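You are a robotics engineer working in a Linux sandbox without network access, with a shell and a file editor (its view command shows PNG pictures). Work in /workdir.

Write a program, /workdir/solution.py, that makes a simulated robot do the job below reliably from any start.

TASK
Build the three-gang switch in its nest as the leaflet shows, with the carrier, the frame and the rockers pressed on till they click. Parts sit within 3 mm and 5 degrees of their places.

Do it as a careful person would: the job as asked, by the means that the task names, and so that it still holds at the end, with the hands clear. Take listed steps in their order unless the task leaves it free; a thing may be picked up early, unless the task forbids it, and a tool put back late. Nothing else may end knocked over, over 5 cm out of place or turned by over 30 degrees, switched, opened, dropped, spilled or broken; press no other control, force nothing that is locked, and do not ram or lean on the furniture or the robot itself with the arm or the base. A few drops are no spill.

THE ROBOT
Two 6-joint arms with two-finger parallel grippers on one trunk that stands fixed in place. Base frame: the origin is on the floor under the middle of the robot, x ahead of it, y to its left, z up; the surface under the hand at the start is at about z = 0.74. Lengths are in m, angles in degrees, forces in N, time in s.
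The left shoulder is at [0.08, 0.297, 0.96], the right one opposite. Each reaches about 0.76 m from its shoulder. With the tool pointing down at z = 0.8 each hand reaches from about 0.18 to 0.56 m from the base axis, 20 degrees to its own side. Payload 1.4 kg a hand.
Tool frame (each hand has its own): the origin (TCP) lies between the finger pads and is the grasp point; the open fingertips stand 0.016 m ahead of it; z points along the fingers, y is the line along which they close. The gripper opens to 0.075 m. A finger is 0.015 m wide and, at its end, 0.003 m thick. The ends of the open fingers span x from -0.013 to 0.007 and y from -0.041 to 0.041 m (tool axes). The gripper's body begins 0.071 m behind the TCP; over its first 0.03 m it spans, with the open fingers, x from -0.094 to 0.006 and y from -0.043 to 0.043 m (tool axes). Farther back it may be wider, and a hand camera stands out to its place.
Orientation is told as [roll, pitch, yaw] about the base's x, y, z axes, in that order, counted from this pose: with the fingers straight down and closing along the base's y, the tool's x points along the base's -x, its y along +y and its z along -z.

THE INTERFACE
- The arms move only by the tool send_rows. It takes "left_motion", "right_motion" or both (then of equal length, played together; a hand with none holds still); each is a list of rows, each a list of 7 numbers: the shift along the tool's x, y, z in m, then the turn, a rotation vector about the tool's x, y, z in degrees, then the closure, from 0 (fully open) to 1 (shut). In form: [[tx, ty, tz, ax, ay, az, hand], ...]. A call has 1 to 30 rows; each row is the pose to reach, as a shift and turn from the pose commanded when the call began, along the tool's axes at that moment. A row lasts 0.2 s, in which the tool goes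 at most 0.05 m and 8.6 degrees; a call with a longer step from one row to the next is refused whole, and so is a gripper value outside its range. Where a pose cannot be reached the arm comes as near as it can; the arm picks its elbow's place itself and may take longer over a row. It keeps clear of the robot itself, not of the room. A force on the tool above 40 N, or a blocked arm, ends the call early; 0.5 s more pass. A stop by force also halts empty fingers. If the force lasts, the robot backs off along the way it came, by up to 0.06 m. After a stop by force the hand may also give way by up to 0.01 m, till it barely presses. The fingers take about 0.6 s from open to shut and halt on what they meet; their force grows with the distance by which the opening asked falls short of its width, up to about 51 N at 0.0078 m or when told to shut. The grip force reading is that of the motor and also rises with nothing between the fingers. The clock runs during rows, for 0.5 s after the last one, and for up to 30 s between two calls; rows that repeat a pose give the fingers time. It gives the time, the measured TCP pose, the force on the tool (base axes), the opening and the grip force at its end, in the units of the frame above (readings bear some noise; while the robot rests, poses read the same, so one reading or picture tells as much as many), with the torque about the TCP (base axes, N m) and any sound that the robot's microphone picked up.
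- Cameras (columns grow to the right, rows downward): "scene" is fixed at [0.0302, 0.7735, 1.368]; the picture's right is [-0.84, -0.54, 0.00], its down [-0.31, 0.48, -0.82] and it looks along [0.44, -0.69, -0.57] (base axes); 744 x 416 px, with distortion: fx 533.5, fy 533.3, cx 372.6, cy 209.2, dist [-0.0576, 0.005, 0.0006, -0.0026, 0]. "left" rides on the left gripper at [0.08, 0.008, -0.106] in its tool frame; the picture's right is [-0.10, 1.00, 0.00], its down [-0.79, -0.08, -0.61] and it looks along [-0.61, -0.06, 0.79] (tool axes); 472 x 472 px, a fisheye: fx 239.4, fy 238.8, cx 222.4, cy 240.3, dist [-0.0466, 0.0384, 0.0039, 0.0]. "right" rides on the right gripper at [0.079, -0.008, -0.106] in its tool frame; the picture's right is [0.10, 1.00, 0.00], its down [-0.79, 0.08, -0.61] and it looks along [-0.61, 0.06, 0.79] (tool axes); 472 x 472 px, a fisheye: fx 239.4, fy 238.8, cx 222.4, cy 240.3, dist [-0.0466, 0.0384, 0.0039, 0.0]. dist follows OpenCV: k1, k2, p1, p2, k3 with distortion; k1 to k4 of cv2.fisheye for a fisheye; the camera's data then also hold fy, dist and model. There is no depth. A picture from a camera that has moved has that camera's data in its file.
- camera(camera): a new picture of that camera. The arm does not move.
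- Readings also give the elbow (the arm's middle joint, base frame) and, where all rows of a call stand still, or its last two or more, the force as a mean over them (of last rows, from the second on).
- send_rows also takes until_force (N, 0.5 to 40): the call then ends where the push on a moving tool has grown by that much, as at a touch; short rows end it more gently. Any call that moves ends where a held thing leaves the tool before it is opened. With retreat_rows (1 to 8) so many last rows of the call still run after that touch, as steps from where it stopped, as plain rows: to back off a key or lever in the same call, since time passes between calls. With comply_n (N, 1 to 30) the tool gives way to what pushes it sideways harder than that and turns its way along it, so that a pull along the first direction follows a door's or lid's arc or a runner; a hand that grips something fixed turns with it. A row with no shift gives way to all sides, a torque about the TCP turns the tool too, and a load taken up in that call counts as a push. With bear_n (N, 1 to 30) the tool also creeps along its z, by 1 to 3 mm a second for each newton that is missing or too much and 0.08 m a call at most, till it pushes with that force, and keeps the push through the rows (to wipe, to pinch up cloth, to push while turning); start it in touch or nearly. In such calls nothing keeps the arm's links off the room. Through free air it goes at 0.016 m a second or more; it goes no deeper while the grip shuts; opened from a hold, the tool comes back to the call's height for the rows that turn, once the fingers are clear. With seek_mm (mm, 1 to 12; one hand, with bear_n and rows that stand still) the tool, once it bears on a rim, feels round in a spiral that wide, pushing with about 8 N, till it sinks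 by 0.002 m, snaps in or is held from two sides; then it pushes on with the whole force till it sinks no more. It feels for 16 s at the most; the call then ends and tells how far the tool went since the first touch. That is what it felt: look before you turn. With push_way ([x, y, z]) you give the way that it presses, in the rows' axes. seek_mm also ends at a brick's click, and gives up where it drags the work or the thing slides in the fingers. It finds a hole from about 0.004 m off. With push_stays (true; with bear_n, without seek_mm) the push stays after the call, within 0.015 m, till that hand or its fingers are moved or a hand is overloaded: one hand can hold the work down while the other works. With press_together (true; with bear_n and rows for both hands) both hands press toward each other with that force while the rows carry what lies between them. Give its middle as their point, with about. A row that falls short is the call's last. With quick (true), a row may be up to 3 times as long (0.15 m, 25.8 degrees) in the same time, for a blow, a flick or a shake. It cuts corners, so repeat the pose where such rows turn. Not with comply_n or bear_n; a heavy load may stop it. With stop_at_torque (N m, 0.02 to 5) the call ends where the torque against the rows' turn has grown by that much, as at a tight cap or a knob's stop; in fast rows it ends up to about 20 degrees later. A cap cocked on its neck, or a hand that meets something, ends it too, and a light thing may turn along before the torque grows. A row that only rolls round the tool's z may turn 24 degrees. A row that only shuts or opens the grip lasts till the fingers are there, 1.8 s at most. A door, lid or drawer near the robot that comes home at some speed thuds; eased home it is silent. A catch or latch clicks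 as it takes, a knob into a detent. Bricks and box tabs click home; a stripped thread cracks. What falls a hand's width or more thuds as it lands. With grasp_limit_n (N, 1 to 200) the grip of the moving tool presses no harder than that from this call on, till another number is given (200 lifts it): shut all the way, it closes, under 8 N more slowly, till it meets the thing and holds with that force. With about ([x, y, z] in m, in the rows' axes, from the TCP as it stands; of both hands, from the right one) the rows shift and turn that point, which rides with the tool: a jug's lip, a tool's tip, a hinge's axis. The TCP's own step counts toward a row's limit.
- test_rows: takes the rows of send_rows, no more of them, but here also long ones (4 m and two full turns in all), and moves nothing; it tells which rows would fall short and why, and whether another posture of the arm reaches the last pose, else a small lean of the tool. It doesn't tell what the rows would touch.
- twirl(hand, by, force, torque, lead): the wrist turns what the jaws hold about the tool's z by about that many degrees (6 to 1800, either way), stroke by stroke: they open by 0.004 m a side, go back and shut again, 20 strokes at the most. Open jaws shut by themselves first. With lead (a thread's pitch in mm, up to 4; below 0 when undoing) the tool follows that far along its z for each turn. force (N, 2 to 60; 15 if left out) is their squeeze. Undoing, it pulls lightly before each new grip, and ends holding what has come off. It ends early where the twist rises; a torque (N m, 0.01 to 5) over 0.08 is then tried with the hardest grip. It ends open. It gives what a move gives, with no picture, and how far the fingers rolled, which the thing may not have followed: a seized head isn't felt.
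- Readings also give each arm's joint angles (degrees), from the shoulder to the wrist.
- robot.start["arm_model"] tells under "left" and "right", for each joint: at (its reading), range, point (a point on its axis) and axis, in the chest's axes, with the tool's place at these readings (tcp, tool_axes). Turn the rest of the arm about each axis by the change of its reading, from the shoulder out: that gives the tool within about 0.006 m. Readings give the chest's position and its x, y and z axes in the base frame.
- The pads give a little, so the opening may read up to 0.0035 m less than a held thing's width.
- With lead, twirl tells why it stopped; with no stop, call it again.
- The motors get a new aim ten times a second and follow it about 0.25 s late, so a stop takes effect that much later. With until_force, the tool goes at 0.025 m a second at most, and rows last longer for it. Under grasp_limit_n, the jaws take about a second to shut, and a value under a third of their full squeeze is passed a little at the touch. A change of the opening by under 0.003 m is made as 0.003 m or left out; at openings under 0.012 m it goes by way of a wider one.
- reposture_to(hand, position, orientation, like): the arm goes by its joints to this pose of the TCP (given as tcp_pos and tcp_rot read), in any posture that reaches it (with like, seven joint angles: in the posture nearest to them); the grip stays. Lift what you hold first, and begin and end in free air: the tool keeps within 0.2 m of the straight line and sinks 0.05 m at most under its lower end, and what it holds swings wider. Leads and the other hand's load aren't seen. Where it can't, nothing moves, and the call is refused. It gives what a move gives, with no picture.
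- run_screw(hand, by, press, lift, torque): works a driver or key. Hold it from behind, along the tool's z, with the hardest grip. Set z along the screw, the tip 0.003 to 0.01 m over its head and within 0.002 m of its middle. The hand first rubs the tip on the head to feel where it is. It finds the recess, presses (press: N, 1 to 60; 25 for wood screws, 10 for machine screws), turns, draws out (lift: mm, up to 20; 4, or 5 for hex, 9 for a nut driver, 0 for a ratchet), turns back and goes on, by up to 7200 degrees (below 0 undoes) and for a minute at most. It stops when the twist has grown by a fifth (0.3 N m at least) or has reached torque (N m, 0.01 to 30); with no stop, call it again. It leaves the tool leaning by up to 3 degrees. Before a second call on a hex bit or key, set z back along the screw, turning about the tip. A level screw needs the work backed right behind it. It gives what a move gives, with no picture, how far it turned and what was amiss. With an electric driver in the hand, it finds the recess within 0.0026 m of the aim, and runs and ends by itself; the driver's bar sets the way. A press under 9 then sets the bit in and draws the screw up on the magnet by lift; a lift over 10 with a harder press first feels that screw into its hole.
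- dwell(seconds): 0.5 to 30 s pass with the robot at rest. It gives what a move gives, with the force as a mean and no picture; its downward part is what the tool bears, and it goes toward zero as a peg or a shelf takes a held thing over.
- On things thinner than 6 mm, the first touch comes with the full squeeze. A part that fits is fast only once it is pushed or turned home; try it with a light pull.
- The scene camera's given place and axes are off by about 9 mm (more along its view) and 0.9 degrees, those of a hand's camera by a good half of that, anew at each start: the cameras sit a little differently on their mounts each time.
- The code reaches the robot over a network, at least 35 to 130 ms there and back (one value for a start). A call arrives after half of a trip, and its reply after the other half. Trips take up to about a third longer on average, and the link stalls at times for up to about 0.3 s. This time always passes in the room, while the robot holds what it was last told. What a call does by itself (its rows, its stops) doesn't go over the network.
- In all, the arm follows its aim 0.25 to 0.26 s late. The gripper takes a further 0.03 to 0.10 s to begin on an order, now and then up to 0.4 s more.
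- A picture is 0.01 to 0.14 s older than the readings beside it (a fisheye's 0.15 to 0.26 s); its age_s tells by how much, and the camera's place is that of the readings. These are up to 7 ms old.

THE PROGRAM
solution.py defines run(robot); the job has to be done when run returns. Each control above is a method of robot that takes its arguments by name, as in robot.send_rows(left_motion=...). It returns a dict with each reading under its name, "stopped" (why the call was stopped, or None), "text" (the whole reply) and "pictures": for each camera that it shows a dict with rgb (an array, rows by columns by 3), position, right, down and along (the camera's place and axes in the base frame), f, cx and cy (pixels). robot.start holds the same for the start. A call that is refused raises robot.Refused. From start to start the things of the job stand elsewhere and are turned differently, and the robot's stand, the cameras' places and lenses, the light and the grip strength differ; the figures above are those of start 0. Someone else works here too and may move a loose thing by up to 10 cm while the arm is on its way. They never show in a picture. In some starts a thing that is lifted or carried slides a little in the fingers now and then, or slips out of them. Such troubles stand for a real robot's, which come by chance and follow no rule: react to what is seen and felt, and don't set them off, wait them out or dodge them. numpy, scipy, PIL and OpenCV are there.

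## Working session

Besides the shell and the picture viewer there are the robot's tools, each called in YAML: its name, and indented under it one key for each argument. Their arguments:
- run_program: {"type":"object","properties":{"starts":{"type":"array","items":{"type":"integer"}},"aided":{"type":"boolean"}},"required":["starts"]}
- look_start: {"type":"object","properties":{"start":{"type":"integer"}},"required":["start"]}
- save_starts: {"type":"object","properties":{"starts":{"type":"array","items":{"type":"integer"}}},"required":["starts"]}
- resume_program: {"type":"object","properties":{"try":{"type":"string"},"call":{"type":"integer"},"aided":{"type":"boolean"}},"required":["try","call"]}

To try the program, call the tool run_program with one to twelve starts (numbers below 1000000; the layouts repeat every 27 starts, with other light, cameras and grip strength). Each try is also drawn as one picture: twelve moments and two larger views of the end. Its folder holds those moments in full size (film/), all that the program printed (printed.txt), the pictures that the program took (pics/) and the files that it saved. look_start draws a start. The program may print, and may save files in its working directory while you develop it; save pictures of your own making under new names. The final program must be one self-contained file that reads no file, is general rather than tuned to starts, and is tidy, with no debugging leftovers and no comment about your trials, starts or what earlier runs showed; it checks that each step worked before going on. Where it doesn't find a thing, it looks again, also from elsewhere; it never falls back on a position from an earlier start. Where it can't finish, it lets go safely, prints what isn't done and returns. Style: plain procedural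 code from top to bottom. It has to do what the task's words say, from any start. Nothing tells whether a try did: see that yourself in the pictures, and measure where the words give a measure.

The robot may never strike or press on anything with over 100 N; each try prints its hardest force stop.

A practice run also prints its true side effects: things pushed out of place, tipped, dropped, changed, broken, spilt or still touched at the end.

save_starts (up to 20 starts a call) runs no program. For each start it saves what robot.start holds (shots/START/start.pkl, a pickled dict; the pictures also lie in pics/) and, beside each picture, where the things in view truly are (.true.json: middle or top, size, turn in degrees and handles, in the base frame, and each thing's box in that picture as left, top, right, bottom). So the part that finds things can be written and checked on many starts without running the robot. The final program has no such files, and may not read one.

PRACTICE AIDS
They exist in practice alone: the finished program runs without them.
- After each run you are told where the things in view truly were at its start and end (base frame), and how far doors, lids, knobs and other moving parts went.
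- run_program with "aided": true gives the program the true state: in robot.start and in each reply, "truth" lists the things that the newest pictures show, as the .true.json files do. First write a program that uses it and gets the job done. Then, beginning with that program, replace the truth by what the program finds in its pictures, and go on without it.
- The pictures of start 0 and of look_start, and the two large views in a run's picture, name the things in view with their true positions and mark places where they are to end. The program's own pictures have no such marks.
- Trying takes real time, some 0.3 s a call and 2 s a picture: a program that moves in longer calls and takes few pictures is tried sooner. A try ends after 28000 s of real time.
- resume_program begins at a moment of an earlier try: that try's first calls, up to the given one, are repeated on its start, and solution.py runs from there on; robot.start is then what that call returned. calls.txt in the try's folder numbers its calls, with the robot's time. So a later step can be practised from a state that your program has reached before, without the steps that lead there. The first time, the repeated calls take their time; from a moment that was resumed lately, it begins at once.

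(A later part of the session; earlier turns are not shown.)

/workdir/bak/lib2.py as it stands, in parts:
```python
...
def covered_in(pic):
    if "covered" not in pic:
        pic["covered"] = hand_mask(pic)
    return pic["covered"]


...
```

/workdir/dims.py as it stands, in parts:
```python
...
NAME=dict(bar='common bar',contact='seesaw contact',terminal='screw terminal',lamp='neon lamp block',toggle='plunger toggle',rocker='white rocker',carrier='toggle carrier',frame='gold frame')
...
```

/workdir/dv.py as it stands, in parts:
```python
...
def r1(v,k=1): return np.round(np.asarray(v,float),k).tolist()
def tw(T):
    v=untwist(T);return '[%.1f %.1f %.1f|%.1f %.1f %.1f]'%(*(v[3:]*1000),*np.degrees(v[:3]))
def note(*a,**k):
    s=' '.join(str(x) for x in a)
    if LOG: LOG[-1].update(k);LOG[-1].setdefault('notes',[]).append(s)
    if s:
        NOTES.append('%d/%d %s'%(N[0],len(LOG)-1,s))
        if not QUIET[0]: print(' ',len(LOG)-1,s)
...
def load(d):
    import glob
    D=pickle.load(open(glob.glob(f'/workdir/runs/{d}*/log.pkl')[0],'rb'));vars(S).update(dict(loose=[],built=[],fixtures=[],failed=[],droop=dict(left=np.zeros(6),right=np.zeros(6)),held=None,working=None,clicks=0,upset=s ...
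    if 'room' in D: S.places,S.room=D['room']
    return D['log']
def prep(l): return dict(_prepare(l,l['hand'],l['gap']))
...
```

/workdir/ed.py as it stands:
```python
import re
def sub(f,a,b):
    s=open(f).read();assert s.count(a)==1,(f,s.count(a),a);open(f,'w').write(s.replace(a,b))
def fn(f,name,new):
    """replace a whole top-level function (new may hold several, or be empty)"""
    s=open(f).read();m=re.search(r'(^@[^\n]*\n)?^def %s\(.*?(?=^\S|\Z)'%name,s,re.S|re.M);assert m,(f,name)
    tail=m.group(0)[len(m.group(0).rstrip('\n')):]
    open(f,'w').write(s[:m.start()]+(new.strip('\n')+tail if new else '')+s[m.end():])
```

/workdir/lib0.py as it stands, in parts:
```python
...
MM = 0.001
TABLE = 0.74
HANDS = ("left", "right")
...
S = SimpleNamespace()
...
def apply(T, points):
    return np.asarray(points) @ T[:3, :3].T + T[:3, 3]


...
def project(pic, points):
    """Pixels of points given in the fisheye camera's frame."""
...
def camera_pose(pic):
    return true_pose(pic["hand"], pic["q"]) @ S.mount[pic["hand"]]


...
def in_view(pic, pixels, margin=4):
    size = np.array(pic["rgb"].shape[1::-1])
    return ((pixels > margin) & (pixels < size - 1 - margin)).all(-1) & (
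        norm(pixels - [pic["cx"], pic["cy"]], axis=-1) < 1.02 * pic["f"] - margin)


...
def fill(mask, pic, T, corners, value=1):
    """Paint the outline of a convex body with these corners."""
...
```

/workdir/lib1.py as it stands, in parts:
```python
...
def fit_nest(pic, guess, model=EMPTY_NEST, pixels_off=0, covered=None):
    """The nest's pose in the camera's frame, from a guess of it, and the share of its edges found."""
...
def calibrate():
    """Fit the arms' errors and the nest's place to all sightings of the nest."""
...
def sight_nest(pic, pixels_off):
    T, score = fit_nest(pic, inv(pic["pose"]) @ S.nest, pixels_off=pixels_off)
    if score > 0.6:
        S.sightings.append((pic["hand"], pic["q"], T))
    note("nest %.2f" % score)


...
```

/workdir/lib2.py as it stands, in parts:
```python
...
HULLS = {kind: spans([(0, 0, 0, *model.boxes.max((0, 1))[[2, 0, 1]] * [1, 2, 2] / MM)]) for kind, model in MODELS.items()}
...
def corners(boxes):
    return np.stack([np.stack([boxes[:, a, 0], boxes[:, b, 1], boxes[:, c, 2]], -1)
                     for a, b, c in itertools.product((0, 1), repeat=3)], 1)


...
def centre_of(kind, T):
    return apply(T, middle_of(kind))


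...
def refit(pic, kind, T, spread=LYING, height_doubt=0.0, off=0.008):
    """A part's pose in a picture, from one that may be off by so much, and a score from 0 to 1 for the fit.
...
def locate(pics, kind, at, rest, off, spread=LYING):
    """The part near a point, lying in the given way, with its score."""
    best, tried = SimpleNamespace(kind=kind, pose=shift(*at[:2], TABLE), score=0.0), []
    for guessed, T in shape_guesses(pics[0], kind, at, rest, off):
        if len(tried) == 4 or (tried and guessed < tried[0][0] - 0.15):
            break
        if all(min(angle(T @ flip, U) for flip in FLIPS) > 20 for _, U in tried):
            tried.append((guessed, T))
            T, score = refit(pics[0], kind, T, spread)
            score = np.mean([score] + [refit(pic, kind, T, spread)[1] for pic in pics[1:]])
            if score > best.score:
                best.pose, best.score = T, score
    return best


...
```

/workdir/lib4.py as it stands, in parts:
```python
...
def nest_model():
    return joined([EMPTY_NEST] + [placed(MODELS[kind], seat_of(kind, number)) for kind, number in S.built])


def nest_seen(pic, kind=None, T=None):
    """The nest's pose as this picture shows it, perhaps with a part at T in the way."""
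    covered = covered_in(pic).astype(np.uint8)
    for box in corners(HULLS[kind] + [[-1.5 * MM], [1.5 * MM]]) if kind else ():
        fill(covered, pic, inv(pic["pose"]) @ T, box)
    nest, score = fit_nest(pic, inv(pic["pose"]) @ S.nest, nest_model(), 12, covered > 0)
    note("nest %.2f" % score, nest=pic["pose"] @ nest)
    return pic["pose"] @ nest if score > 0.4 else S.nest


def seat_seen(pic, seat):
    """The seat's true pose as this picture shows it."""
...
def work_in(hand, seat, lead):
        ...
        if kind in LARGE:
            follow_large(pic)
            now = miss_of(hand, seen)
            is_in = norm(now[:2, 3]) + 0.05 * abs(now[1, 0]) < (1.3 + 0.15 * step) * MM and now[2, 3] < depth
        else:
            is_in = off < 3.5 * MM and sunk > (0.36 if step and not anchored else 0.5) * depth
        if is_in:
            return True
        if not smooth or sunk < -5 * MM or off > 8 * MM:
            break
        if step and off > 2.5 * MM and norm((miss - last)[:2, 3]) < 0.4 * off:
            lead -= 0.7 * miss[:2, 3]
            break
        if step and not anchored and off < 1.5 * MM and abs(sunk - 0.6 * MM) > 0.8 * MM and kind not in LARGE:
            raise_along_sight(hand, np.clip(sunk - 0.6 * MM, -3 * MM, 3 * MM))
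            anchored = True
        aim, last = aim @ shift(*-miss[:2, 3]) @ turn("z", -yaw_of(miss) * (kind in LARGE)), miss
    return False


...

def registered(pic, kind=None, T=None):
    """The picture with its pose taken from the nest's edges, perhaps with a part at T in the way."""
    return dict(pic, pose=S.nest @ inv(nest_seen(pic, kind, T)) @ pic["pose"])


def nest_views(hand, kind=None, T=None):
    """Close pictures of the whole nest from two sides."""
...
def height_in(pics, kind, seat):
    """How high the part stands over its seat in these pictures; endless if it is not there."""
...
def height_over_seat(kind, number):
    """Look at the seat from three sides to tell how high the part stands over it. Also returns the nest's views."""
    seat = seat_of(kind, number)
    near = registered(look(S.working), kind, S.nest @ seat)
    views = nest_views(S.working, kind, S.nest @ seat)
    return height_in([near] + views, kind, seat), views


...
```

```bash
cd /workdir; python - <<'E'
from ed import *
sub('lib2.py',"[refit(pic, kind, T, spread)[1] for pic in pics[1:]]","[refit(pic, kind, T, spread, off=0.022)[1] for pic in pics[1:]]")
sub('lib4.py',"""        if not smooth or sunk < -5 * MM or off > 8 * MM:
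            break
""","""        if not smooth or sunk < -5 * MM or off > 8 * MM:
            lead -= miss[:2, 3] * min(0.5, 2.5 * MM / off)
            break
""")
fn('lib4.py','nest_seen','''
def nest_seen(pic, kind=None, T=None):
    """The nest's pose as this picture shows it, perhaps with a part at T in the way. Notes in the picture whether it does."""
    covered = covered_in(pic).astype(np.uint8)
    for box in corners(HULLS[kind] + [[-1.5 * MM], [1.5 * MM]]) if kind else ():
        fill(covered, pic, inv(pic["pose"]) @ T, box)
    nest, score = fit_nest(pic, inv(pic["pose"]) @ S.nest, nest_model(), 12, covered > 0)
    note("nest %.2f" % score, nest=pic["pose"] @ nest)
    pic["shows_nest"] = score > 0.4
    return pic["pose"] @ nest if pic["shows_nest"] else S.nest
''')
fn('lib4.py','registered','''
def registered(pic, kind=None, T=None):
    """The picture with its pose taken from the nest's edges, perhaps with a part at T in the way."""
    seen = nest_seen(pic, kind, T)
    return dict(pic, pose=S.nest @ inv(seen) @ pic["pose"])
''')
sub('lib4.py',"""    return height_in([near] + views, kind, seat), views""","""    return height_in([pic for pic in [near] + views if pic["shows_nest"]] or views, kind, seat), views""")
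E
cat > t49.py <<'E'
from dv import *
from lib4 import *
from dims import NAME
import glob,time
def score(L):
    out=[]
    for h in HANDS:
        E=[];Z=[]
        for l in L:
            if l['hand']==h and l['tag'] in('look_at','hover') and 'part' in l and l['truth'] and len(l['notes'])<3:
                k,T=l['part'];c=centre_of(k,T);tr=[np.array(t['centre']) for t in l['truth'] if t['name']==NAME[k]]
                if not tr: continue
                t=min(tr,key=lambda t:norm(t-c))
                if norm(t-c)>.045: continue
                P=camera_pose(l);way=P[:3,:3]@apply(inv(l['pose']),c);e=P[:3,3]+way*(t[2]-P[2,3])/way[2]
                E.append((*t[:2],*(e-t)[:2]))
        E=np.array(E)
        if len(E)>3:
            # remove a rigid motion
            A=np.zeros((2*len(E),3));A[::2,0]=A[1::2,1]=1;A[::2,2]=-E[:,1];A[1::2,2]=E[:,0]
            r=E[:,2:].ravel()-A@np.linalg.lstsq(A,E[:,2:].ravel(),rcond=None)[0]
            out.append('%s %.1f/%.0f'%(h[0],np.sqrt((r**2).mean())/MM,np.abs(r).max()/MM))
        else: out.append(h[0]+' -')
    return ' '.join(out)
if __name__=='__main__':
  for d in sorted(glob.glob('runs/04[34]*/log.pkl')):
    L=load(d.split('/')[1])
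    if S.nest is None: continue
    a=score(L);n=len(S.sightings)
    for l in L[:36]:
        if l['tag']=='overview':
            p=prep(l);px=project(p,apply(inv(p['pose']),S.nest[:3,3]))
            if in_view(p,px,30): sight_nest(p,14) if not QUIET.__setitem__(0,True) else 0
    calibrate();print(d[9:17],a,'| +%d'%(len(S.sightings)-n),score(L),flush=True)
E
python t49.py
```

```text
start146 l 4.4/9 r 4.5/10 | +8 l 1.2/3 r 4.8/11
start147 l 1.4/4 r 2.3/6 | +7 l 1.3/4 r 1.8/5
start152 l 1.6/3 r 1.9/8 | +9 l 1.8/5 r 1.5/7
start154 l 1.4/6 r 1.4/3 | +7 l 1.2/4 r 1.3/3
start155 l 2.1/7 r 3.8/14 | +7 l 1.9/7 r 2.7/10
start157 l 1.1/4 r 0.7/2 | +8 l 0.9/2 r 1.6/4
start173 l 2.2/7 r 1.7/3 | +8 l 1.7/7 r 1.4/3
start175 l 4.3/12 r 1.1/3 | +8 l 4.1/11 r 1.2/3
start176 l 3.4/19 r 0.6/1 | +8 l 3.1/18 r 0.4/1
start178 l 4.8/24 r 0.8/2 | +8 l 4.4/22 r 1.0/2
start180 l 1.4/4 r 2.7/11 | +7 l 1.2/3 r 3.2/13
start183 l 1.5/5 r 3.4/8 | +8 l 1.0/3 r 2.9/7
start185 l 1.2/3 r 0.8/2 | +8 l 1.2/4 r 2.0/7
```

```bash
cd /workdir; cat > t50.py <<'E'
from dv import *
from lib4 import *
from dims import NAME
for d,h in (('044_start178','left'),('044_start176','left'),('044_start175','left')):
    L=load(d);print(d,r1(np.degrees(S.errors[h][:15])),r1(S.errors[h][15:]/MM),tw(inv(S.given_mount[h])@S.mount[h]))
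    for i,l in enumerate(L):
        if l['hand']==h and l['tag'] in('look_at','hover') and 'part' in l and l['truth']:
            k,T=l['part'];c=centre_of(k,T);tr=[np.array(t['centre']) for t in l['truth'] if t['name']==NAME[k]]
            if not tr: continue
            t=min(tr,key=lambda t:norm(t-c));P=camera_pose(l);way=P[:3,:3]@apply(inv(l['pose']),c);e=P[:3,3]+way*(t[2]-P[2,3])/way[2]
            if norm(t-c)<.045 and (i<135 or d[-1]!='8') and (d[-1]=='8' or l['tag']=='hover'): print(i,l['tag'][:4],k[:4],r1(t[:2],2),'err',r1((e-t)[:2]/MM,0),'dz %.1f'%((c-t)[2]/MM),'q',r1(np.degrees(l['q']),0),'cam z %.0f'%((P[2,3]-TABLE)/MM))
E
python t50.py | sed 's/\.0\([],]\)/\1/g; s/, / /g'
```

```text
044_start178 [-1.3 0.7 -0.3 4.1 1.2 -0.4 0 -0.2 -0.6 0.1 -0 -0 0.5 -0.2 0.1] [0.8 -0.6 0.5] [1.8 -7.8 2.6|-0.4 0.5 -0.2]
38 look bar [0.44 0.14] err [-9 11] dz -0.1 q [25 58 50 68 89 1] cam z 201
39 hove bar [0.44 0.14] err [-10 9] dz -0.6 q [24 37 97 39 103 80] cam z 127
46 look cont [0.62 0.43] err [-12 21] dz 0.1 q [-12 68 33 51 90 1] cam z 150
47 hove cont [0.62 0.43] err [-13 19] dz -0.5 q [-12 70 37 52 106 41] cam z 108
54 look cont [0.57 0.24] err [-10 15] dz -0.0 q [8 61 46 53 89 1] cam z 163
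55 hove cont [0.57 0.24] err [-12 14] dz -0.5 q [7 55 67 41 93 14] cam z 128
62 look cont [0.55 0.3] err [-12 16] dz 0.0 q [1 62 43 58 89 1] cam z 168
63 hove cont [0.55 0.3] err [-14 15] dz -0.3 q [-0 50 75 38 83 -24] cam z 128
70 look term [0.6 0.12] err [-6 15] dz 0.0 q [20 59 51 38 90 1] cam z 140
71 hove term [0.6 0.12] err [-5 13] dz 0.6 q [24 71 36 55 119 65] cam z 92
78 look term [0.44 0.29] err [-13 12] dz -0.1 q [3 49 71 56 89 2] cam z 180
79 hove term [0.44 0.29] err [-14 9] dz -0.3 q [1 31 109 32 100 67] cam z 131
86 look term [0.37 0.16] err [-8 8] dz -0.0 q [26 39 89 48 89 2] cam z 180
87 hove term [0.37 0.16] err [-11 8] dz -0.3 q [26 25 118 24 88 -12] cam z 138
94 look lamp [0.32 0.22] err [-12 8] dz -0.1 q [20 26 109 40 89 2] cam z 182
95 hove lamp [0.32 0.22] err [-12 6] dz 0.0 q [18 10 140 12 84 -21] cam z 127
102 look carr [0.32 0.31] err [-15 9] dz 0.1 q [0 18 112 47 89 2] cam z 221
103 hove carr [0.32 0.31] err [-15 8] dz -0.9 q [-3 9 141 22 100 68] cam z 132
122 look togg [0.66 0.2] err [-7 16] dz -0.1 q [10 61 47 36 90 1] cam z 142
123 hove togg [0.66 0.2] err [16 8] dz 0.1 q [8 71 33 46 80 -19] cam z 115
124 hove togg [0.66 0.2] err [10 10] dz -0.9 q [8 73 29 49 79 -22] cam z 114
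126 look togg [0.66 0.2] err [-10 16] dz -3.9 q [3 68 40 38 54 -46] cam z 101
044_start176 [-2.4 0.6 -0.1 4 -2.9 -0.1 0 -0.1 -0.2 0.1 -0.1 -0 0.1 -0.3 0.1] [0.8 -0.9 -0.6] [-5.1 -0.5 8.7|0.3 -0.0 0]
39 hove bar [0.35 0.29] err [-17 4] dz -0.7 q [3 9 143 4 90 -9] cam z 118
47 hove cont [0.4 0.06] err [-7 2] dz -0.2 q [38 37 98 31 82 -49] cam z 130
55 hove cont [0.45 0.17] err [-12 7] dz -0.4 q [17 37 99 40 72 -89] cam z 118
64 hove cont [0.39 0.19] err [-12 1] dz -0.5 q [21 26 116 33 108 87] cam z 130
72 hove term [0.62 0.28] err [-11 10] dz 0.0 q [6 70 35 61 115 68] cam z 114
80 hove term [0.63 0.34] err [-35 4] dz -0.0 q [1 61 53 60 108 83] cam z 128
101 hove term [0.63 0.34] err [-12 10] dz 0.1 q [3 71 35 57 124 67] cam z 99
109 hove term [0.34 0.13] err [-11 1] dz -0.3 q [33 22 123 19 96 14] cam z 133
117 hove lamp [0.56 0.25] err [-15 9] dz -1.1 q [8 46 83 23 98 12] cam z 113
125 hove carr [0.64 0.19] err [-11 12] dz -1.6 q [9 64 51 32 93 0] cam z 106
128 hove carr [0.59 0.21] err [-6 9] dz -1.2 q [9 72 32 68 73 -79] cam z 115
140 hove togg [0.48 -0.05] err [-3 2] dz 0.1 q [43 65 44 51 100 24] cam z 137
157 hove togg [0.49 -0.1] err [1 3] dz 0.5 q [47 68 41 43 105 25] cam z 113
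183 hove rock [0.67 0.04] err [-4 6] dz 0.8 q [18 73 45 12 60 -28] cam z 41
188 hove rock [0.38 0.06] err [-7 1] dz 0.1 q [40 34 104 25 102 37] cam z 125
200 hove rock [0.53 0.19] err [-11 8] dz -0.7 q [12 52 71 51 72 -88] cam z 114
209 hove rock [0.36 -0.1] err [-3 -4] dz 1.6 q [55 53 70 38 83 -33] cam z 118
044_start175 [3 -0.5 -0.6 -4.3 2 -2.9 0 0.3 -0.1 0 0 -0 0.3 -0.4 0.2] [1.5 -0.3 -0.8] [0.2 1.8 -4.0|0.4 0.5 0.2]
39 hove bar [0.57 0.38] err [37 -17] dz 1.1 q [-5 73 33 70 113 72] cam z 113
47 hove cont [0.66 0.4] err [37 -20] dz 1.1 q [-4 74 40 34 118 36] cam z 64
52 hove cont [0.42 0.25] err [19 -14] dz 0.1 q [7 33 107 34 97 42] cam z 140
60 hove cont [0.59 0.21] err [19 -21] dz -0.4 q [9 56 68 31 90 7] cam z 107
65 hove cont [0.4 0.24] err [18 -11] dz -0.2 q [8 26 119 23 77 -29] cam z 128
73 hove cont [0.52 0.45] err [31 -16] dz -0.3 q [-18 52 74 39 87 -2] cam z 129
92 hove term [0.46 0.19] err [17 -15] dz 0.0 q [14 46 84 55 74 -85] cam z 138
101 hove term [0.41 0.12] err [13 -13] dz -0.3 q [26 40 95 46 77 -65] cam z 144
112 hove lamp [0.5 0.27] err [21 -17] dz -0.0 q [-2 57 64 66 62 -91] cam z 117
113 hove lamp [0.5 0.27] err [21 -17] dz -0.2 q [-2 54 69 64 62 -94] cam z 114
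121 hove carr [0.42 0.49] err [31 -11] dz 0.2 q [-29 43 89 46 72 -65] cam z 133
133 hove togg [0.6 0.03] err [17 -31] dz 0.7 q [20 73 36 43 61 -32] cam z 90
161 hove togg [0.33 -0.02] err [8 -10] dz 1.4 q [67 57 80 57 123 -72] cam z 189
179 hove togg [0.32 -0.16] err [2 -15] dz 0.6 q [59 59 59 48 94 18] cam z 135
202 hove rock [0.4 0.05] err [10 -14] dz -0.0 q [34 42 92 37 84 -14] cam z 134
215 hove rock [0.41 -0.11] err [2 -19] dz 1.5 q [44 67 47 53 68 -44] cam z 108
224 hove rock [0.33 0.15] err [15 -10] dz -0.5 q [25 22 126 26 74 -49] cam z 128
```

```bash
cd /workdir; cat solution.py; ls
```

```text
import sys;sys.path.insert(0,'/workdir')
import dv,lib5
def run(robot):
  try:
    dv.QUIET[0]=True
    lib5.run(dv.begin(robot))
  finally: dv.dump()
__pycache__
an1.py
an2.py
an3.py
bak
build.py
cam.py
dev.py
dimfit.pkl
dims.py
dims2.py
dims3.py
dimviews.pkl
drop_dev.py
dv.py
e1.py
e2.py
e3.py
ed.py
edge.py
ev.sh
ex2.py
ex3.py
exp.py
final.py
fing.py
full_dev.py
head.py
kin.py
kinba.py
lay.py
lg.sh
lib0.py
lib1.py
lib2.py
lib3.py
lib3_old.py
lib4.py
lib4_old.py
lib5.py
mont.py
nest27.pkl
nestba.py
o1.txt
o2.txt
part_dev.py
pics
runs
sh.py
shots
show.py
solution.py
start0
sv56.pkl
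sv57.pkl
sv58.pkl
sv61.pkl
sv64.pkl
sv65.pkl
sv68.pkl
sv72.pkl
sv74.pkl
sv77.pkl
t1.py
t10.py
t11.py
t12.py
t13.py
t14.py
t15.py
t16.py
t17.py
t18.py
t19.py
t2.py
t20.py
t21.py
t22.py
t23.py
t24.py
t25.py
t26.py
t27.py
t28.py
t29.py
t3.py
t30.py
t31.py
t32.py
t33.py
t34.py
t35.py
t36.py
t37.py
t38.py
t39.py
t4.py
t40.py
t41.py
t42.py
t43.py
t44.py
t45.py
t46.py
t47.py
t48.py
t49.py
t5.py
t50.py
t6.py
t7.py
t8.py
t9.py
top.txt
v
```

```bash
cd /workdir; python build.py; wc -l final.py; cat ev.sh; cat build.py
```

```text
undefined set()
2152 lines; longest 142
2152 final.py
#!/bin/bash
# ev.sh run : only the noteworthy lines
for d in runs/$1*; do echo "#### $d"; python - $d <<'P'
import sys,re
L=[l.rstrip() for l in open(sys.argv[1]+'/notes.txt') if ' offer ' not in l]
seg=[];segs=[]
for l in L:
    seg.append(l)
    if l.startswith('== done') or l.startswith('== ready'): segs.append(seg);seg=[]
segs.append(seg)
for s in segs:
    if not s: continue
    if s[-1].startswith('== ready'):
        w=[l for l in s if re.search(r'mount 0\.[0-6]|nest 0\.[0-5]|STOP|stopped|reach',l)]
        if w: print('ready:',' | '.join(x[:70] for x in w))
        continue
    o=[];feel=0;last=None
    for l in s:
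        w=l.split()
        if len(w)<2 or w[0]=='==': continue
        k=w[1]
        if k=='miss':
            if w[0]!=last: feel+=1
            last=w[0];continue
        if feel and k not in('held','nest','anchored'): o.append('f%d'%feel);feel=0
        if k=='close': o.append('c%s'%w[3][1:]+('' if 'up 1.0' in l else '^'+w[7]))
        elif k=='PLAN': o.append('[%s]'%(w[4]+w[5]+(' '+w[6] if w[6]!='sk0' else '')+(' t'+w[w.index('tilt')+1])+('>' if '->' in l else '') if w[4]!='NONE' else 'NONE'))
        elif k=='pre': o.append('p'+w[2][1:])
        elif k=='off': o.append('w'+w[-1])
        elif k=='shut': o.append('s'+w[2][1:])
        elif k=='press' and 'snap' in l: o.append('snap'+w[2])
        elif k=='press' and w[2] in('28','32','48') : o.append('P'+w[2])
        elif k=='RESULT': o.append('=%s'%w[4])
        elif k=='SURVEY': o.append('SURVEY'+''.join(w[2:]))
        elif k=='REPLY' and 'snap' not in l: o.append('!'+' '.join(w[2:])[:38]+'@'+w[0])
        elif k in('laid','dragged','DROPPED','LOST'): o.append(k+'@'+w[0])
        elif k=='FOUND': o.append('FOUND%.2f@'%max(eval(l[l.index('['):l.index(']')+1]))+w[0])
        elif 'SLID' in l: o.append('SLID@'+w[0])
        elif k=='nest' and float(w[2])<.4: o.append('n'+w[2][1:])
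    t=' '.join(o)
    if len(sys.argv)>2 or t.count('[')!=1 or re.search(r'f[3-9]|f1\d|!|SLID|DROP|P\d|n\.|[cps]\.[0-5]',t) or t.count('=')!=1: print(s[-1].split()[2] if s[-1].startswith('== done') else 'FAILED',s[0].split()[0],t)
P
done
"""concatenate lib0..lib5 into final.py without dev lines"""
import re,ast,sys
src=''
for k in range(6):
    s=open(f'lib{k}.py').read()
    s=re.sub(r'^from lib\d import \*\n','',s,flags=re.M)
    s=s.replace('from scipy.spatial import ConvexHull\n','') if k else s
    src+=('\n\n' if k else '')+s.strip('\n')+'\n'
src=src.replace('from scipy.spatial.transform','from scipy.spatial import ConvexHull\nfrom scipy.spatial.transform',1)
src=''.join(l for l in src.splitlines(True) if not re.match(r'\s*(note|checkpoint)\(',l) and not l.rstrip().endswith('# dev'))
src=re.sub(r'\n{4,}','\n\n\n',src)
src=open('top.txt').read()+src
open('final.py','w').write(src)
tree=ast.parse(src)
# unused names
names=[n.id for n in ast.walk(tree) if isinstance(n,ast.Name) and isinstance(n.ctx,ast.Load)]
for n in tree.body:
    for t in ([n.name] if isinstance(n,ast.FunctionDef) else [x.id for x in ast.walk(n) if isinstance(x,ast.Name) and isinstance(x.ctx,ast.Store)] if isinstance(n,ast.Assign) else []):
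        if t not in names and t not in('run','_'): print('unused',t)
import builtins
defined={n.name for n in ast.walk(tree) if isinstance(n,ast.FunctionDef)}|{x.id for x in ast.walk(tree) if isinstance(x,ast.Name) and isinstance(x.ctx,ast.Store)}|{a.arg for a in ast.walk(tree) if isinstance(a,ast.arg)}|{(a.asname or a.name) for a in ast.walk(tree) if isinstance(a,ast.alias)}|set(dir(builtins))
print('undefined',set(names)-defined)
for f in tree.body:
    if isinstance(f,ast.FunctionDef):
        st={x.id for x in ast.walk(f) if isinstance(x,ast.Name) and isinstance(x.ctx,ast.Store)}|{a.arg for a in f.args.args}
        ld={x.id for x in ast.walk(f) if isinstance(x,ast.Name) and isinstance(x.ctx,ast.Load)}|{x.target.id for x in ast.walk(f) if isinstance(x,ast.AugAssign) and isinstance(x.target,ast.Name)}
        if st-ld-{'_'}: print('unused in',f.name,st-ld-{'_'})
print(len(src.splitlines()),'lines; longest',max(map(len,src.splitlines())))
```

run_program:
  starts: [177,186,188,189,190,191,193,195]
  aided: true

```text
start 177: the program ran to its end; ended at 1245 s after 508 calls; force stops 0; side effects: none; picture: runs/047_start177/film.png
truly, at the start (base frame, m): common bar middle [0.656, 0.132, 0.749], turned -96.0 degrees; screw terminal middle [0.597, 0.176, 0.749], turned 84.0 degrees; seesaw contact middle [0.48, 0.215, 0.749], turned 30.0 degrees; plunger toggle middle [0.333, -0.069, 0.753], turned -160.0 degrees; screw terminal middle [0.398, -0.021, 0.749], turned -176.0 degrees; seesaw contact middle [0.519, 0.193, 0.749], turned 65.0 degrees; plunger toggle middle [0.655, -0.375, 0.753], turned 154.0 degrees; screw terminal middle [0.497, 0.099, 0.749], turned -45.0 degrees; seesaw contact middle [0.415, 0.268, 0.749], turned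 10.0 degrees; plunger toggle middle [0.518, -0.164, 0.753], turned -106.0 degrees; toggle carrier middle [0.433, 0.382, 0.749], turned -159.0 degrees; gold frame middle [0.331, -0.343, 0.752], turned -172.0 degrees; white rocker middle [0.447, -0.002, 0.746], turned 99.0 degrees; white rocker middle [0.532, -0.24, 0.746], turned -129.0 degrees; white rocker middle [0.612, -0.05, 0.746], turned 59.0 degrees; switch housing middle [0.518, -0.02, 0.757], turned -90.0 degrees
truly, at the end (base frame, m): plunger toggle middle [0.518, -0.051, 0.773], turned 90.0 degrees; plunger toggle middle [0.738, -0.333, 0.747], turned 13.0 degrees; seesaw contact middle [0.519, -0.02, 0.763], turned 90.0 degrees; plunger toggle middle [0.518, 0.01, 0.773], turned -90.0 degrees; toggle carrier middle [0.518, -0.02, 0.769], turned 90.0 degrees; gold frame middle [0.331, -0.343, 0.752], turned -172.0 degrees; white rocker middle [0.447, -0.002, 0.746], turned 99.0 degrees; white rocker middle [0.532, -0.24, 0.746], turned -129.0 degrees; white rocker middle [0.612, -0.05, 0.746], turned 59.0 degrees; frame rest middle [0.445, -0.361, 0.747], turned -69.0 degrees; toggle holder middle [0.618, -0.22, 0.751], turned -90.0 degrees
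Not built in: toggle 2, frame 1, rocker 1, rocker 2, rocker 3

start 186: the program ran to its end; ended at 1648 s after 668 calls; force stops 0; side effects: none; picture: runs/047_start186/film.png
truly, at the start (base frame, m): common bar middle [0.392, 0.191, 0.749], turned -106.0 degrees; neon lamp block middle [0.745, 0.243, 0.749], turned 0.0 degrees; screw terminal middle [0.42, 0.082, 0.749], turned -38.0 degrees; seesaw contact middle [0.37, -0.109, 0.749], turned -121.0 degrees; plunger toggle middle [0.451, -0.133, 0.753], turned 27.0 degrees; screw terminal middle [0.601, 0.407, 0.749], turned 95.0 degrees; seesaw contact middle [0.623, 0.081, 0.749], turned 106.0 degrees; plunger toggle middle [0.345, -0.046, 0.753], turned -51.0 degrees; screw terminal middle [0.519, 0.155, 0.749], turned -75.0 degrees; seesaw contact middle [0.568, 0.145, 0.749], turned -105.0 degrees; plunger toggle middle [0.391, -0.005, 0.753], turned 14.0 degrees; toggle carrier middle [0.604, 0.298, 0.749], turned -173.0 degrees; gold frame middle [0.45, -0.204, 0.744], turned 0.0 degrees; white rocker middle [0.623, 0.004, 0.746], turned 108.0 degrees; white rocker middle [0.622, -0.35, 0.746], turned 95.0 degrees; white rocker middle [0.484, -0.084, 0.746], turned 78.0 degrees
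truly, at the end (base frame, m): toggle carrier middle [0.518, 0.03, 0.769], turned 90.0 degrees; gold frame middle [0.518, 0.03, 0.779], turned 90.0 degrees; white rocker middle [0.517, 0.06, 0.786], turned 93.0 degrees; white rocker middle [0.518, 0.0, 0.786], turned 91.0 degrees; white rocker middle [0.518, 0.03, 0.786], turned 92.0 degrees; frame rest middle [0.508, -0.32, 0.747], turned -90.0 degrees
The switch is built.

start 188: the program ran to its end; ended at 1580 s after 637 calls; force stops 0; side effects: none; picture: runs/047_start188/film.png
truly, at the start (base frame, m): common bar middle [0.695, 0.224, 0.749], turned -48.0 degrees; neon lamp block middle [0.619, -0.1, 0.749], turned 179.0 degrees; screw terminal middle [0.333, -0.151, 0.749], turned -154.0 degrees; seesaw contact middle [0.591, -0.036, 0.749], turned 75.0 degrees; plunger toggle middle [0.548, -0.239, 0.753], turned -35.0 degrees; screw terminal middle [0.565, 0.131, 0.749], turned 157.0 degrees; seesaw contact middle [0.426, 0.051, 0.749], turned 158.0 degrees; plunger toggle middle [0.675, -0.01, 0.753], turned -151.0 degrees; screw terminal middle [0.485, 0.273, 0.749], turned -19.0 degrees; seesaw contact middle [0.666, 0.124, 0.749], turned -163.0 degrees; plunger toggle middle [0.47, -0.331, 0.753], turned 111.0 degrees; toggle carrier middle [0.399, 0.225, 0.749], turned -3.0 degrees; gold frame middle [0.297, -0.336, 0.744], turned 40.0 degrees; white rocker middle [0.424, -0.095, 0.746], turned 137.0 degrees; white rocker middle [0.509, 0.059, 0.746], turned -70.0 degrees; white rocker middle [0.352, -0.05, 0.746], turned 101.0 degrees
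truly, at the end (base frame, m): plunger toggle middle [0.518, -0.101, 0.773], turned -91.0 degrees; plunger toggle middle [0.518, -0.071, 0.773], turned -91.0 degrees; toggle carrier middle [0.518, -0.07, 0.769], turned -90.0 degrees; gold frame middle [0.518, -0.07, 0.779], turned 90.0 degrees; white rocker middle [0.518, -0.1, 0.786], turned -91.0 degrees; white rocker middle [0.518, -0.04, 0.786], turned -92.0 degrees; white rocker middle [0.518, -0.07, 0.786], turned 89.0 degrees; frame rest middle [0.508, -0.42, 0.747], turned -90.0 degrees; toggle holder middle [0.618, -0.27, 0.751], turned -90.0 degrees
The switch is built.

start 189: the program ran to its end; ended at 1852 s after 706 calls; force stops 0; side effects: none; picture: runs/047_start189/film.png
truly, at the start (base frame, m): common bar middle [0.653, 0.076, 0.749], turned 15.0 degrees; neon lamp block middle [0.644, 0.028, 0.749], turned 40.0 degrees; screw terminal middle [0.6, 0.144, 0.749], turned -125.0 degrees; seesaw contact middle [0.326, 0.359, 0.749], turned -108.0 degrees; plunger toggle middle [0.542, -0.225, 0.753], turned -173.0 degrees; screw terminal middle [0.53, 0.501, 0.749], turned -2.0 degrees; seesaw contact middle [0.453, 0.32, 0.749], turned 1.0 degrees; plunger toggle middle [0.378, -0.369, 0.753], turned 17.0 degrees; screw terminal middle [0.635, 0.348, 0.749], turned -46.0 degrees; seesaw contact middle [0.545, 0.161, 0.749], turned 6.0 degrees; plunger toggle middle [0.685, -0.1, 0.753], turned 121.0 degrees; toggle carrier middle [0.367, 0.029, 0.749], turned -115.0 degrees; gold frame middle [0.41, -0.134, 0.744], turned 74.0 degrees; white rocker middle [0.677, -0.05, 0.746], turned -100.0 degrees; white rocker middle [0.612, -0.038, 0.746], turned -159.0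 degrees; white rocker middle [0.36, -0.086, 0.746], turned 22.0 degrees
truly, at the end (base frame, m): toggle carrier middle [0.518, 0.03, 0.769], turned -90.0 degrees; gold frame middle [0.518, 0.03, 0.779], turned 90.0 degrees; white rocker middle [0.518, 0.06, 0.786], turned -88.0 degrees; white rocker middle [0.518, 0.0, 0.786], turned -92.0 degrees; white rocker middle [0.518, 0.03, 0.786], turned -90.0 degrees; frame rest middle [0.508, -0.32, 0.747], turned -90.0 degrees
The switch is built.

start 190: the program ran to its end; ended at 1510 s after 617 calls; force stops 0; side effects: none; picture: runs/047_start190/film.png
truly, at the start (base frame, m): common bar middle [0.467, 0.367, 0.749], turned 105.0 degrees; neon lamp block middle [0.567, 0.134, 0.749], turned -114.0 degrees; screw terminal middle [0.495, -0.117, 0.749], turned 171.0 degrees; seesaw contact middle [0.635, 0.442, 0.749], turned 152.0 degrees; plunger toggle middle [0.362, -0.048, 0.753], turned 148.0 degrees; screw terminal middle [0.656, 0.192, 0.749], turned 142.0 degrees; seesaw contact middle [0.309, 0.12, 0.749], turned 17.0 degrees; plunger toggle middle [0.32, -0.101, 0.753], turned 64.0 degrees; screw terminal middle [0.528, 0.143, 0.749], turned 180.0 degrees; seesaw contact middle [0.419, -0.019, 0.749], turned -109.0 degrees; plunger toggle middle [0.531, -0.085, 0.753], turned -92.0 degrees; toggle carrier middle [0.282, 0.246, 0.749], turned 59.0 degrees; gold frame middle [0.325, -0.363, 0.744], turned 37.0 degrees; white rocker middle [0.285, 0.01, 0.746], turned 129.0 degrees; white rocker middle [0.447, 0.13, 0.746], turned 39.0 degrees; white rocker middle [0.512, -0.186, 0.746], turned -90.0 degrees
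truly, at the end (base frame, m): toggle carrier middle [0.518, 0.03, 0.769], turned -90.0 degrees; gold frame middle [0.518, 0.03, 0.779], turned 90.0 degrees; white rocker middle [0.518, 0.03, 0.786], turned 90.0 degrees; white rocker middle [0.518, 0.0, 0.786], turned -91.0 degrees; white rocker middle [0.518, 0.06, 0.786], turned -90.0 degrees; frame rest middle [0.508, -0.32, 0.747], turned -90.0 degrees
The switch is built.

start 191: the program ran to its end; ended at 1984 s after 779 calls; force stops 0; side effects: none; picture: runs/047_start191/film.png
truly, at the start (base frame, m): common bar middle [0.553, 0.157, 0.749], turned 162.0 degrees; screw terminal middle [0.539, -0.143, 0.749], turned -109.0 degrees; seesaw contact middle [0.691, -0.13, 0.749], turned 8.0 degrees; plunger toggle middle [0.616, 0.081, 0.753], turned 13.0 degrees; screw terminal middle [0.635, -0.045, 0.749], turned -168.0 degrees; seesaw contact middle [0.471, 0.194, 0.749], turned -98.0 degrees; plunger toggle middle [0.345, -0.078, 0.753], turned 72.0 degrees; screw terminal middle [0.581, -0.017, 0.749], turned -54.0 degrees; seesaw contact middle [0.384, 0.107, 0.749], turned 65.0 degrees; plunger toggle middle [0.633, 0.148, 0.753], turned 171.0 degrees; toggle carrier middle [0.552, 0.412, 0.749], turned -38.0 degrees; gold frame middle [0.367, -0.237, 0.744], turned -68.0 degrees; white rocker middle [0.634, -0.317, 0.746], turned 27.0 degrees; white rocker middle [0.384, 0.055, 0.746], turned -161.0 degrees; white rocker middle [0.436, -0.121, 0.746], turned -179.0 degrees; switch housing middle [0.518, 0.03, 0.757], turned -90.0 degrees
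truly, at the end (base frame, m): toggle carrier middle [0.518, 0.03, 0.769], turned -90.0 degrees; gold frame middle [0.518, 0.03, 0.779], turned 90.0 degrees; white rocker middle [0.518, 0.06, 0.786], turned 89.0 degrees; white rocker middle [0.518, 0.03, 0.786], turned -90.0 degrees; white rocker middle [0.518, 0.0, 0.786], turned -92.0 degrees; frame rest middle [0.508, -0.32, 0.747], turned -90.0 degrees
The switch is built.

start 193: the program ran to its end; ended at 1782 s after 700 calls; force stops 0; side effects: none; picture: runs/047_start193/film.png
truly, at the start (base frame, m): common bar middle [0.449, 0.249, 0.749], turned 148.0 degrees; neon lamp block middle [0.636, 0.212, 0.749], turned 53.0 degrees; screw terminal middle [0.51, -0.217, 0.749], turned 179.0 degrees; seesaw contact middle [0.684, 0.173, 0.749], turned -12.0 degrees; plunger toggle middle [0.685, -0.286, 0.753], turned -141.0 degrees; screw terminal middle [0.339, 0.274, 0.749], turned 77.0 degrees; seesaw contact middle [0.453, 0.192, 0.749], turned 129.0 degrees; plunger toggle middle [0.701, -0.24, 0.753], turned 26.0 degrees; screw terminal middle [0.685, 0.209, 0.749], turned -57.0 degrees; seesaw contact middle [0.406, 0.128, 0.749], turned 93.0 degrees; plunger toggle middle [0.446, -0.129, 0.753], turned -16.0 degrees; toggle carrier middle [0.553, 0.289, 0.749], turned 69.0 degrees; gold frame middle [0.293, -0.22, 0.744], turned 39.0 degrees; white rocker middle [0.375, 0.054, 0.746], turned 119.0 degrees; white rocker middle [0.584, 0.159, 0.746], turned 61.0 degrees; white rocker middle [0.324, -0.02, 0.746], turned 35.0 degrees
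truly, at the end (base frame, m): toggle carrier middle [0.518, 0.03, 0.769], turned -90.0 degrees; gold frame middle [0.518, 0.03, 0.779], turned 90.0 degrees; white rocker middle [0.518, 0.0, 0.786], turned 90.0 degrees; white rocker middle [0.518, 0.06, 0.786], turned 90.0 degrees; white rocker middle [0.518, 0.03, 0.786], turned -88.0 degrees; frame rest middle [0.508, -0.32, 0.747], turned -90.0 degrees
The switch is built.

start 195: the program ran to its end; ended at 1586 s after 639 calls; force stops 0; side effects: none; picture: runs/047_start195/film.png
truly, at the start (base frame, m): common bar middle [0.324, 0.401, 0.749], turned -30.0 degrees; neon lamp block middle [0.516, 0.197, 0.749], turned -120.0 degrees; screw terminal middle [0.452, 0.324, 0.749], turned -139.0 degrees; seesaw contact middle [0.452, -0.038, 0.749], turned 174.0 degrees; plunger toggle middle [0.53, -0.05, 0.753], turned 41.0 degrees; screw terminal middle [0.344, 0.133, 0.749], turned 170.0 degrees; seesaw contact middle [0.521, 0.255, 0.749], turned 124.0 degrees; plunger toggle middle [0.658, -0.251, 0.753], turned 87.0 degrees; screw terminal middle [0.602, 0.172, 0.749], turned 112.0 degrees; seesaw contact middle [0.477, 0.193, 0.749], turned 68.0 degrees; plunger toggle middle [0.466, -0.118, 0.753], turned 109.0 degrees; toggle carrier middle [0.48, 0.489, 0.749], turned 155.0 degrees; gold frame middle [0.342, 0.035, 0.75], turned -22.0 degrees; white rocker middle [0.353, -0.101, 0.746], turned 128.0 degrees; white rocker middle [0.432, -0.375, 0.746], turned 55.0 degrees; white rocker middle [0.345, 0.028, 0.746], turned 107.0 degrees
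truly, at the end (base frame, m): toggle carrier middle [0.518, 0.08, 0.769], turned 90.0 degrees; gold frame middle [0.518, 0.08, 0.779], turned -90.0 degrees; white rocker middle [0.518, 0.08, 0.786], turned 91.0 degrees; white rocker middle [0.518, 0.05, 0.786], turned 90.0 degrees; white rocker middle [0.517, 0.11, 0.786], turned 92.0 degrees; frame rest middle [0.508, -0.27, 0.747], turned -90.0 degrees
The switch is built.
```

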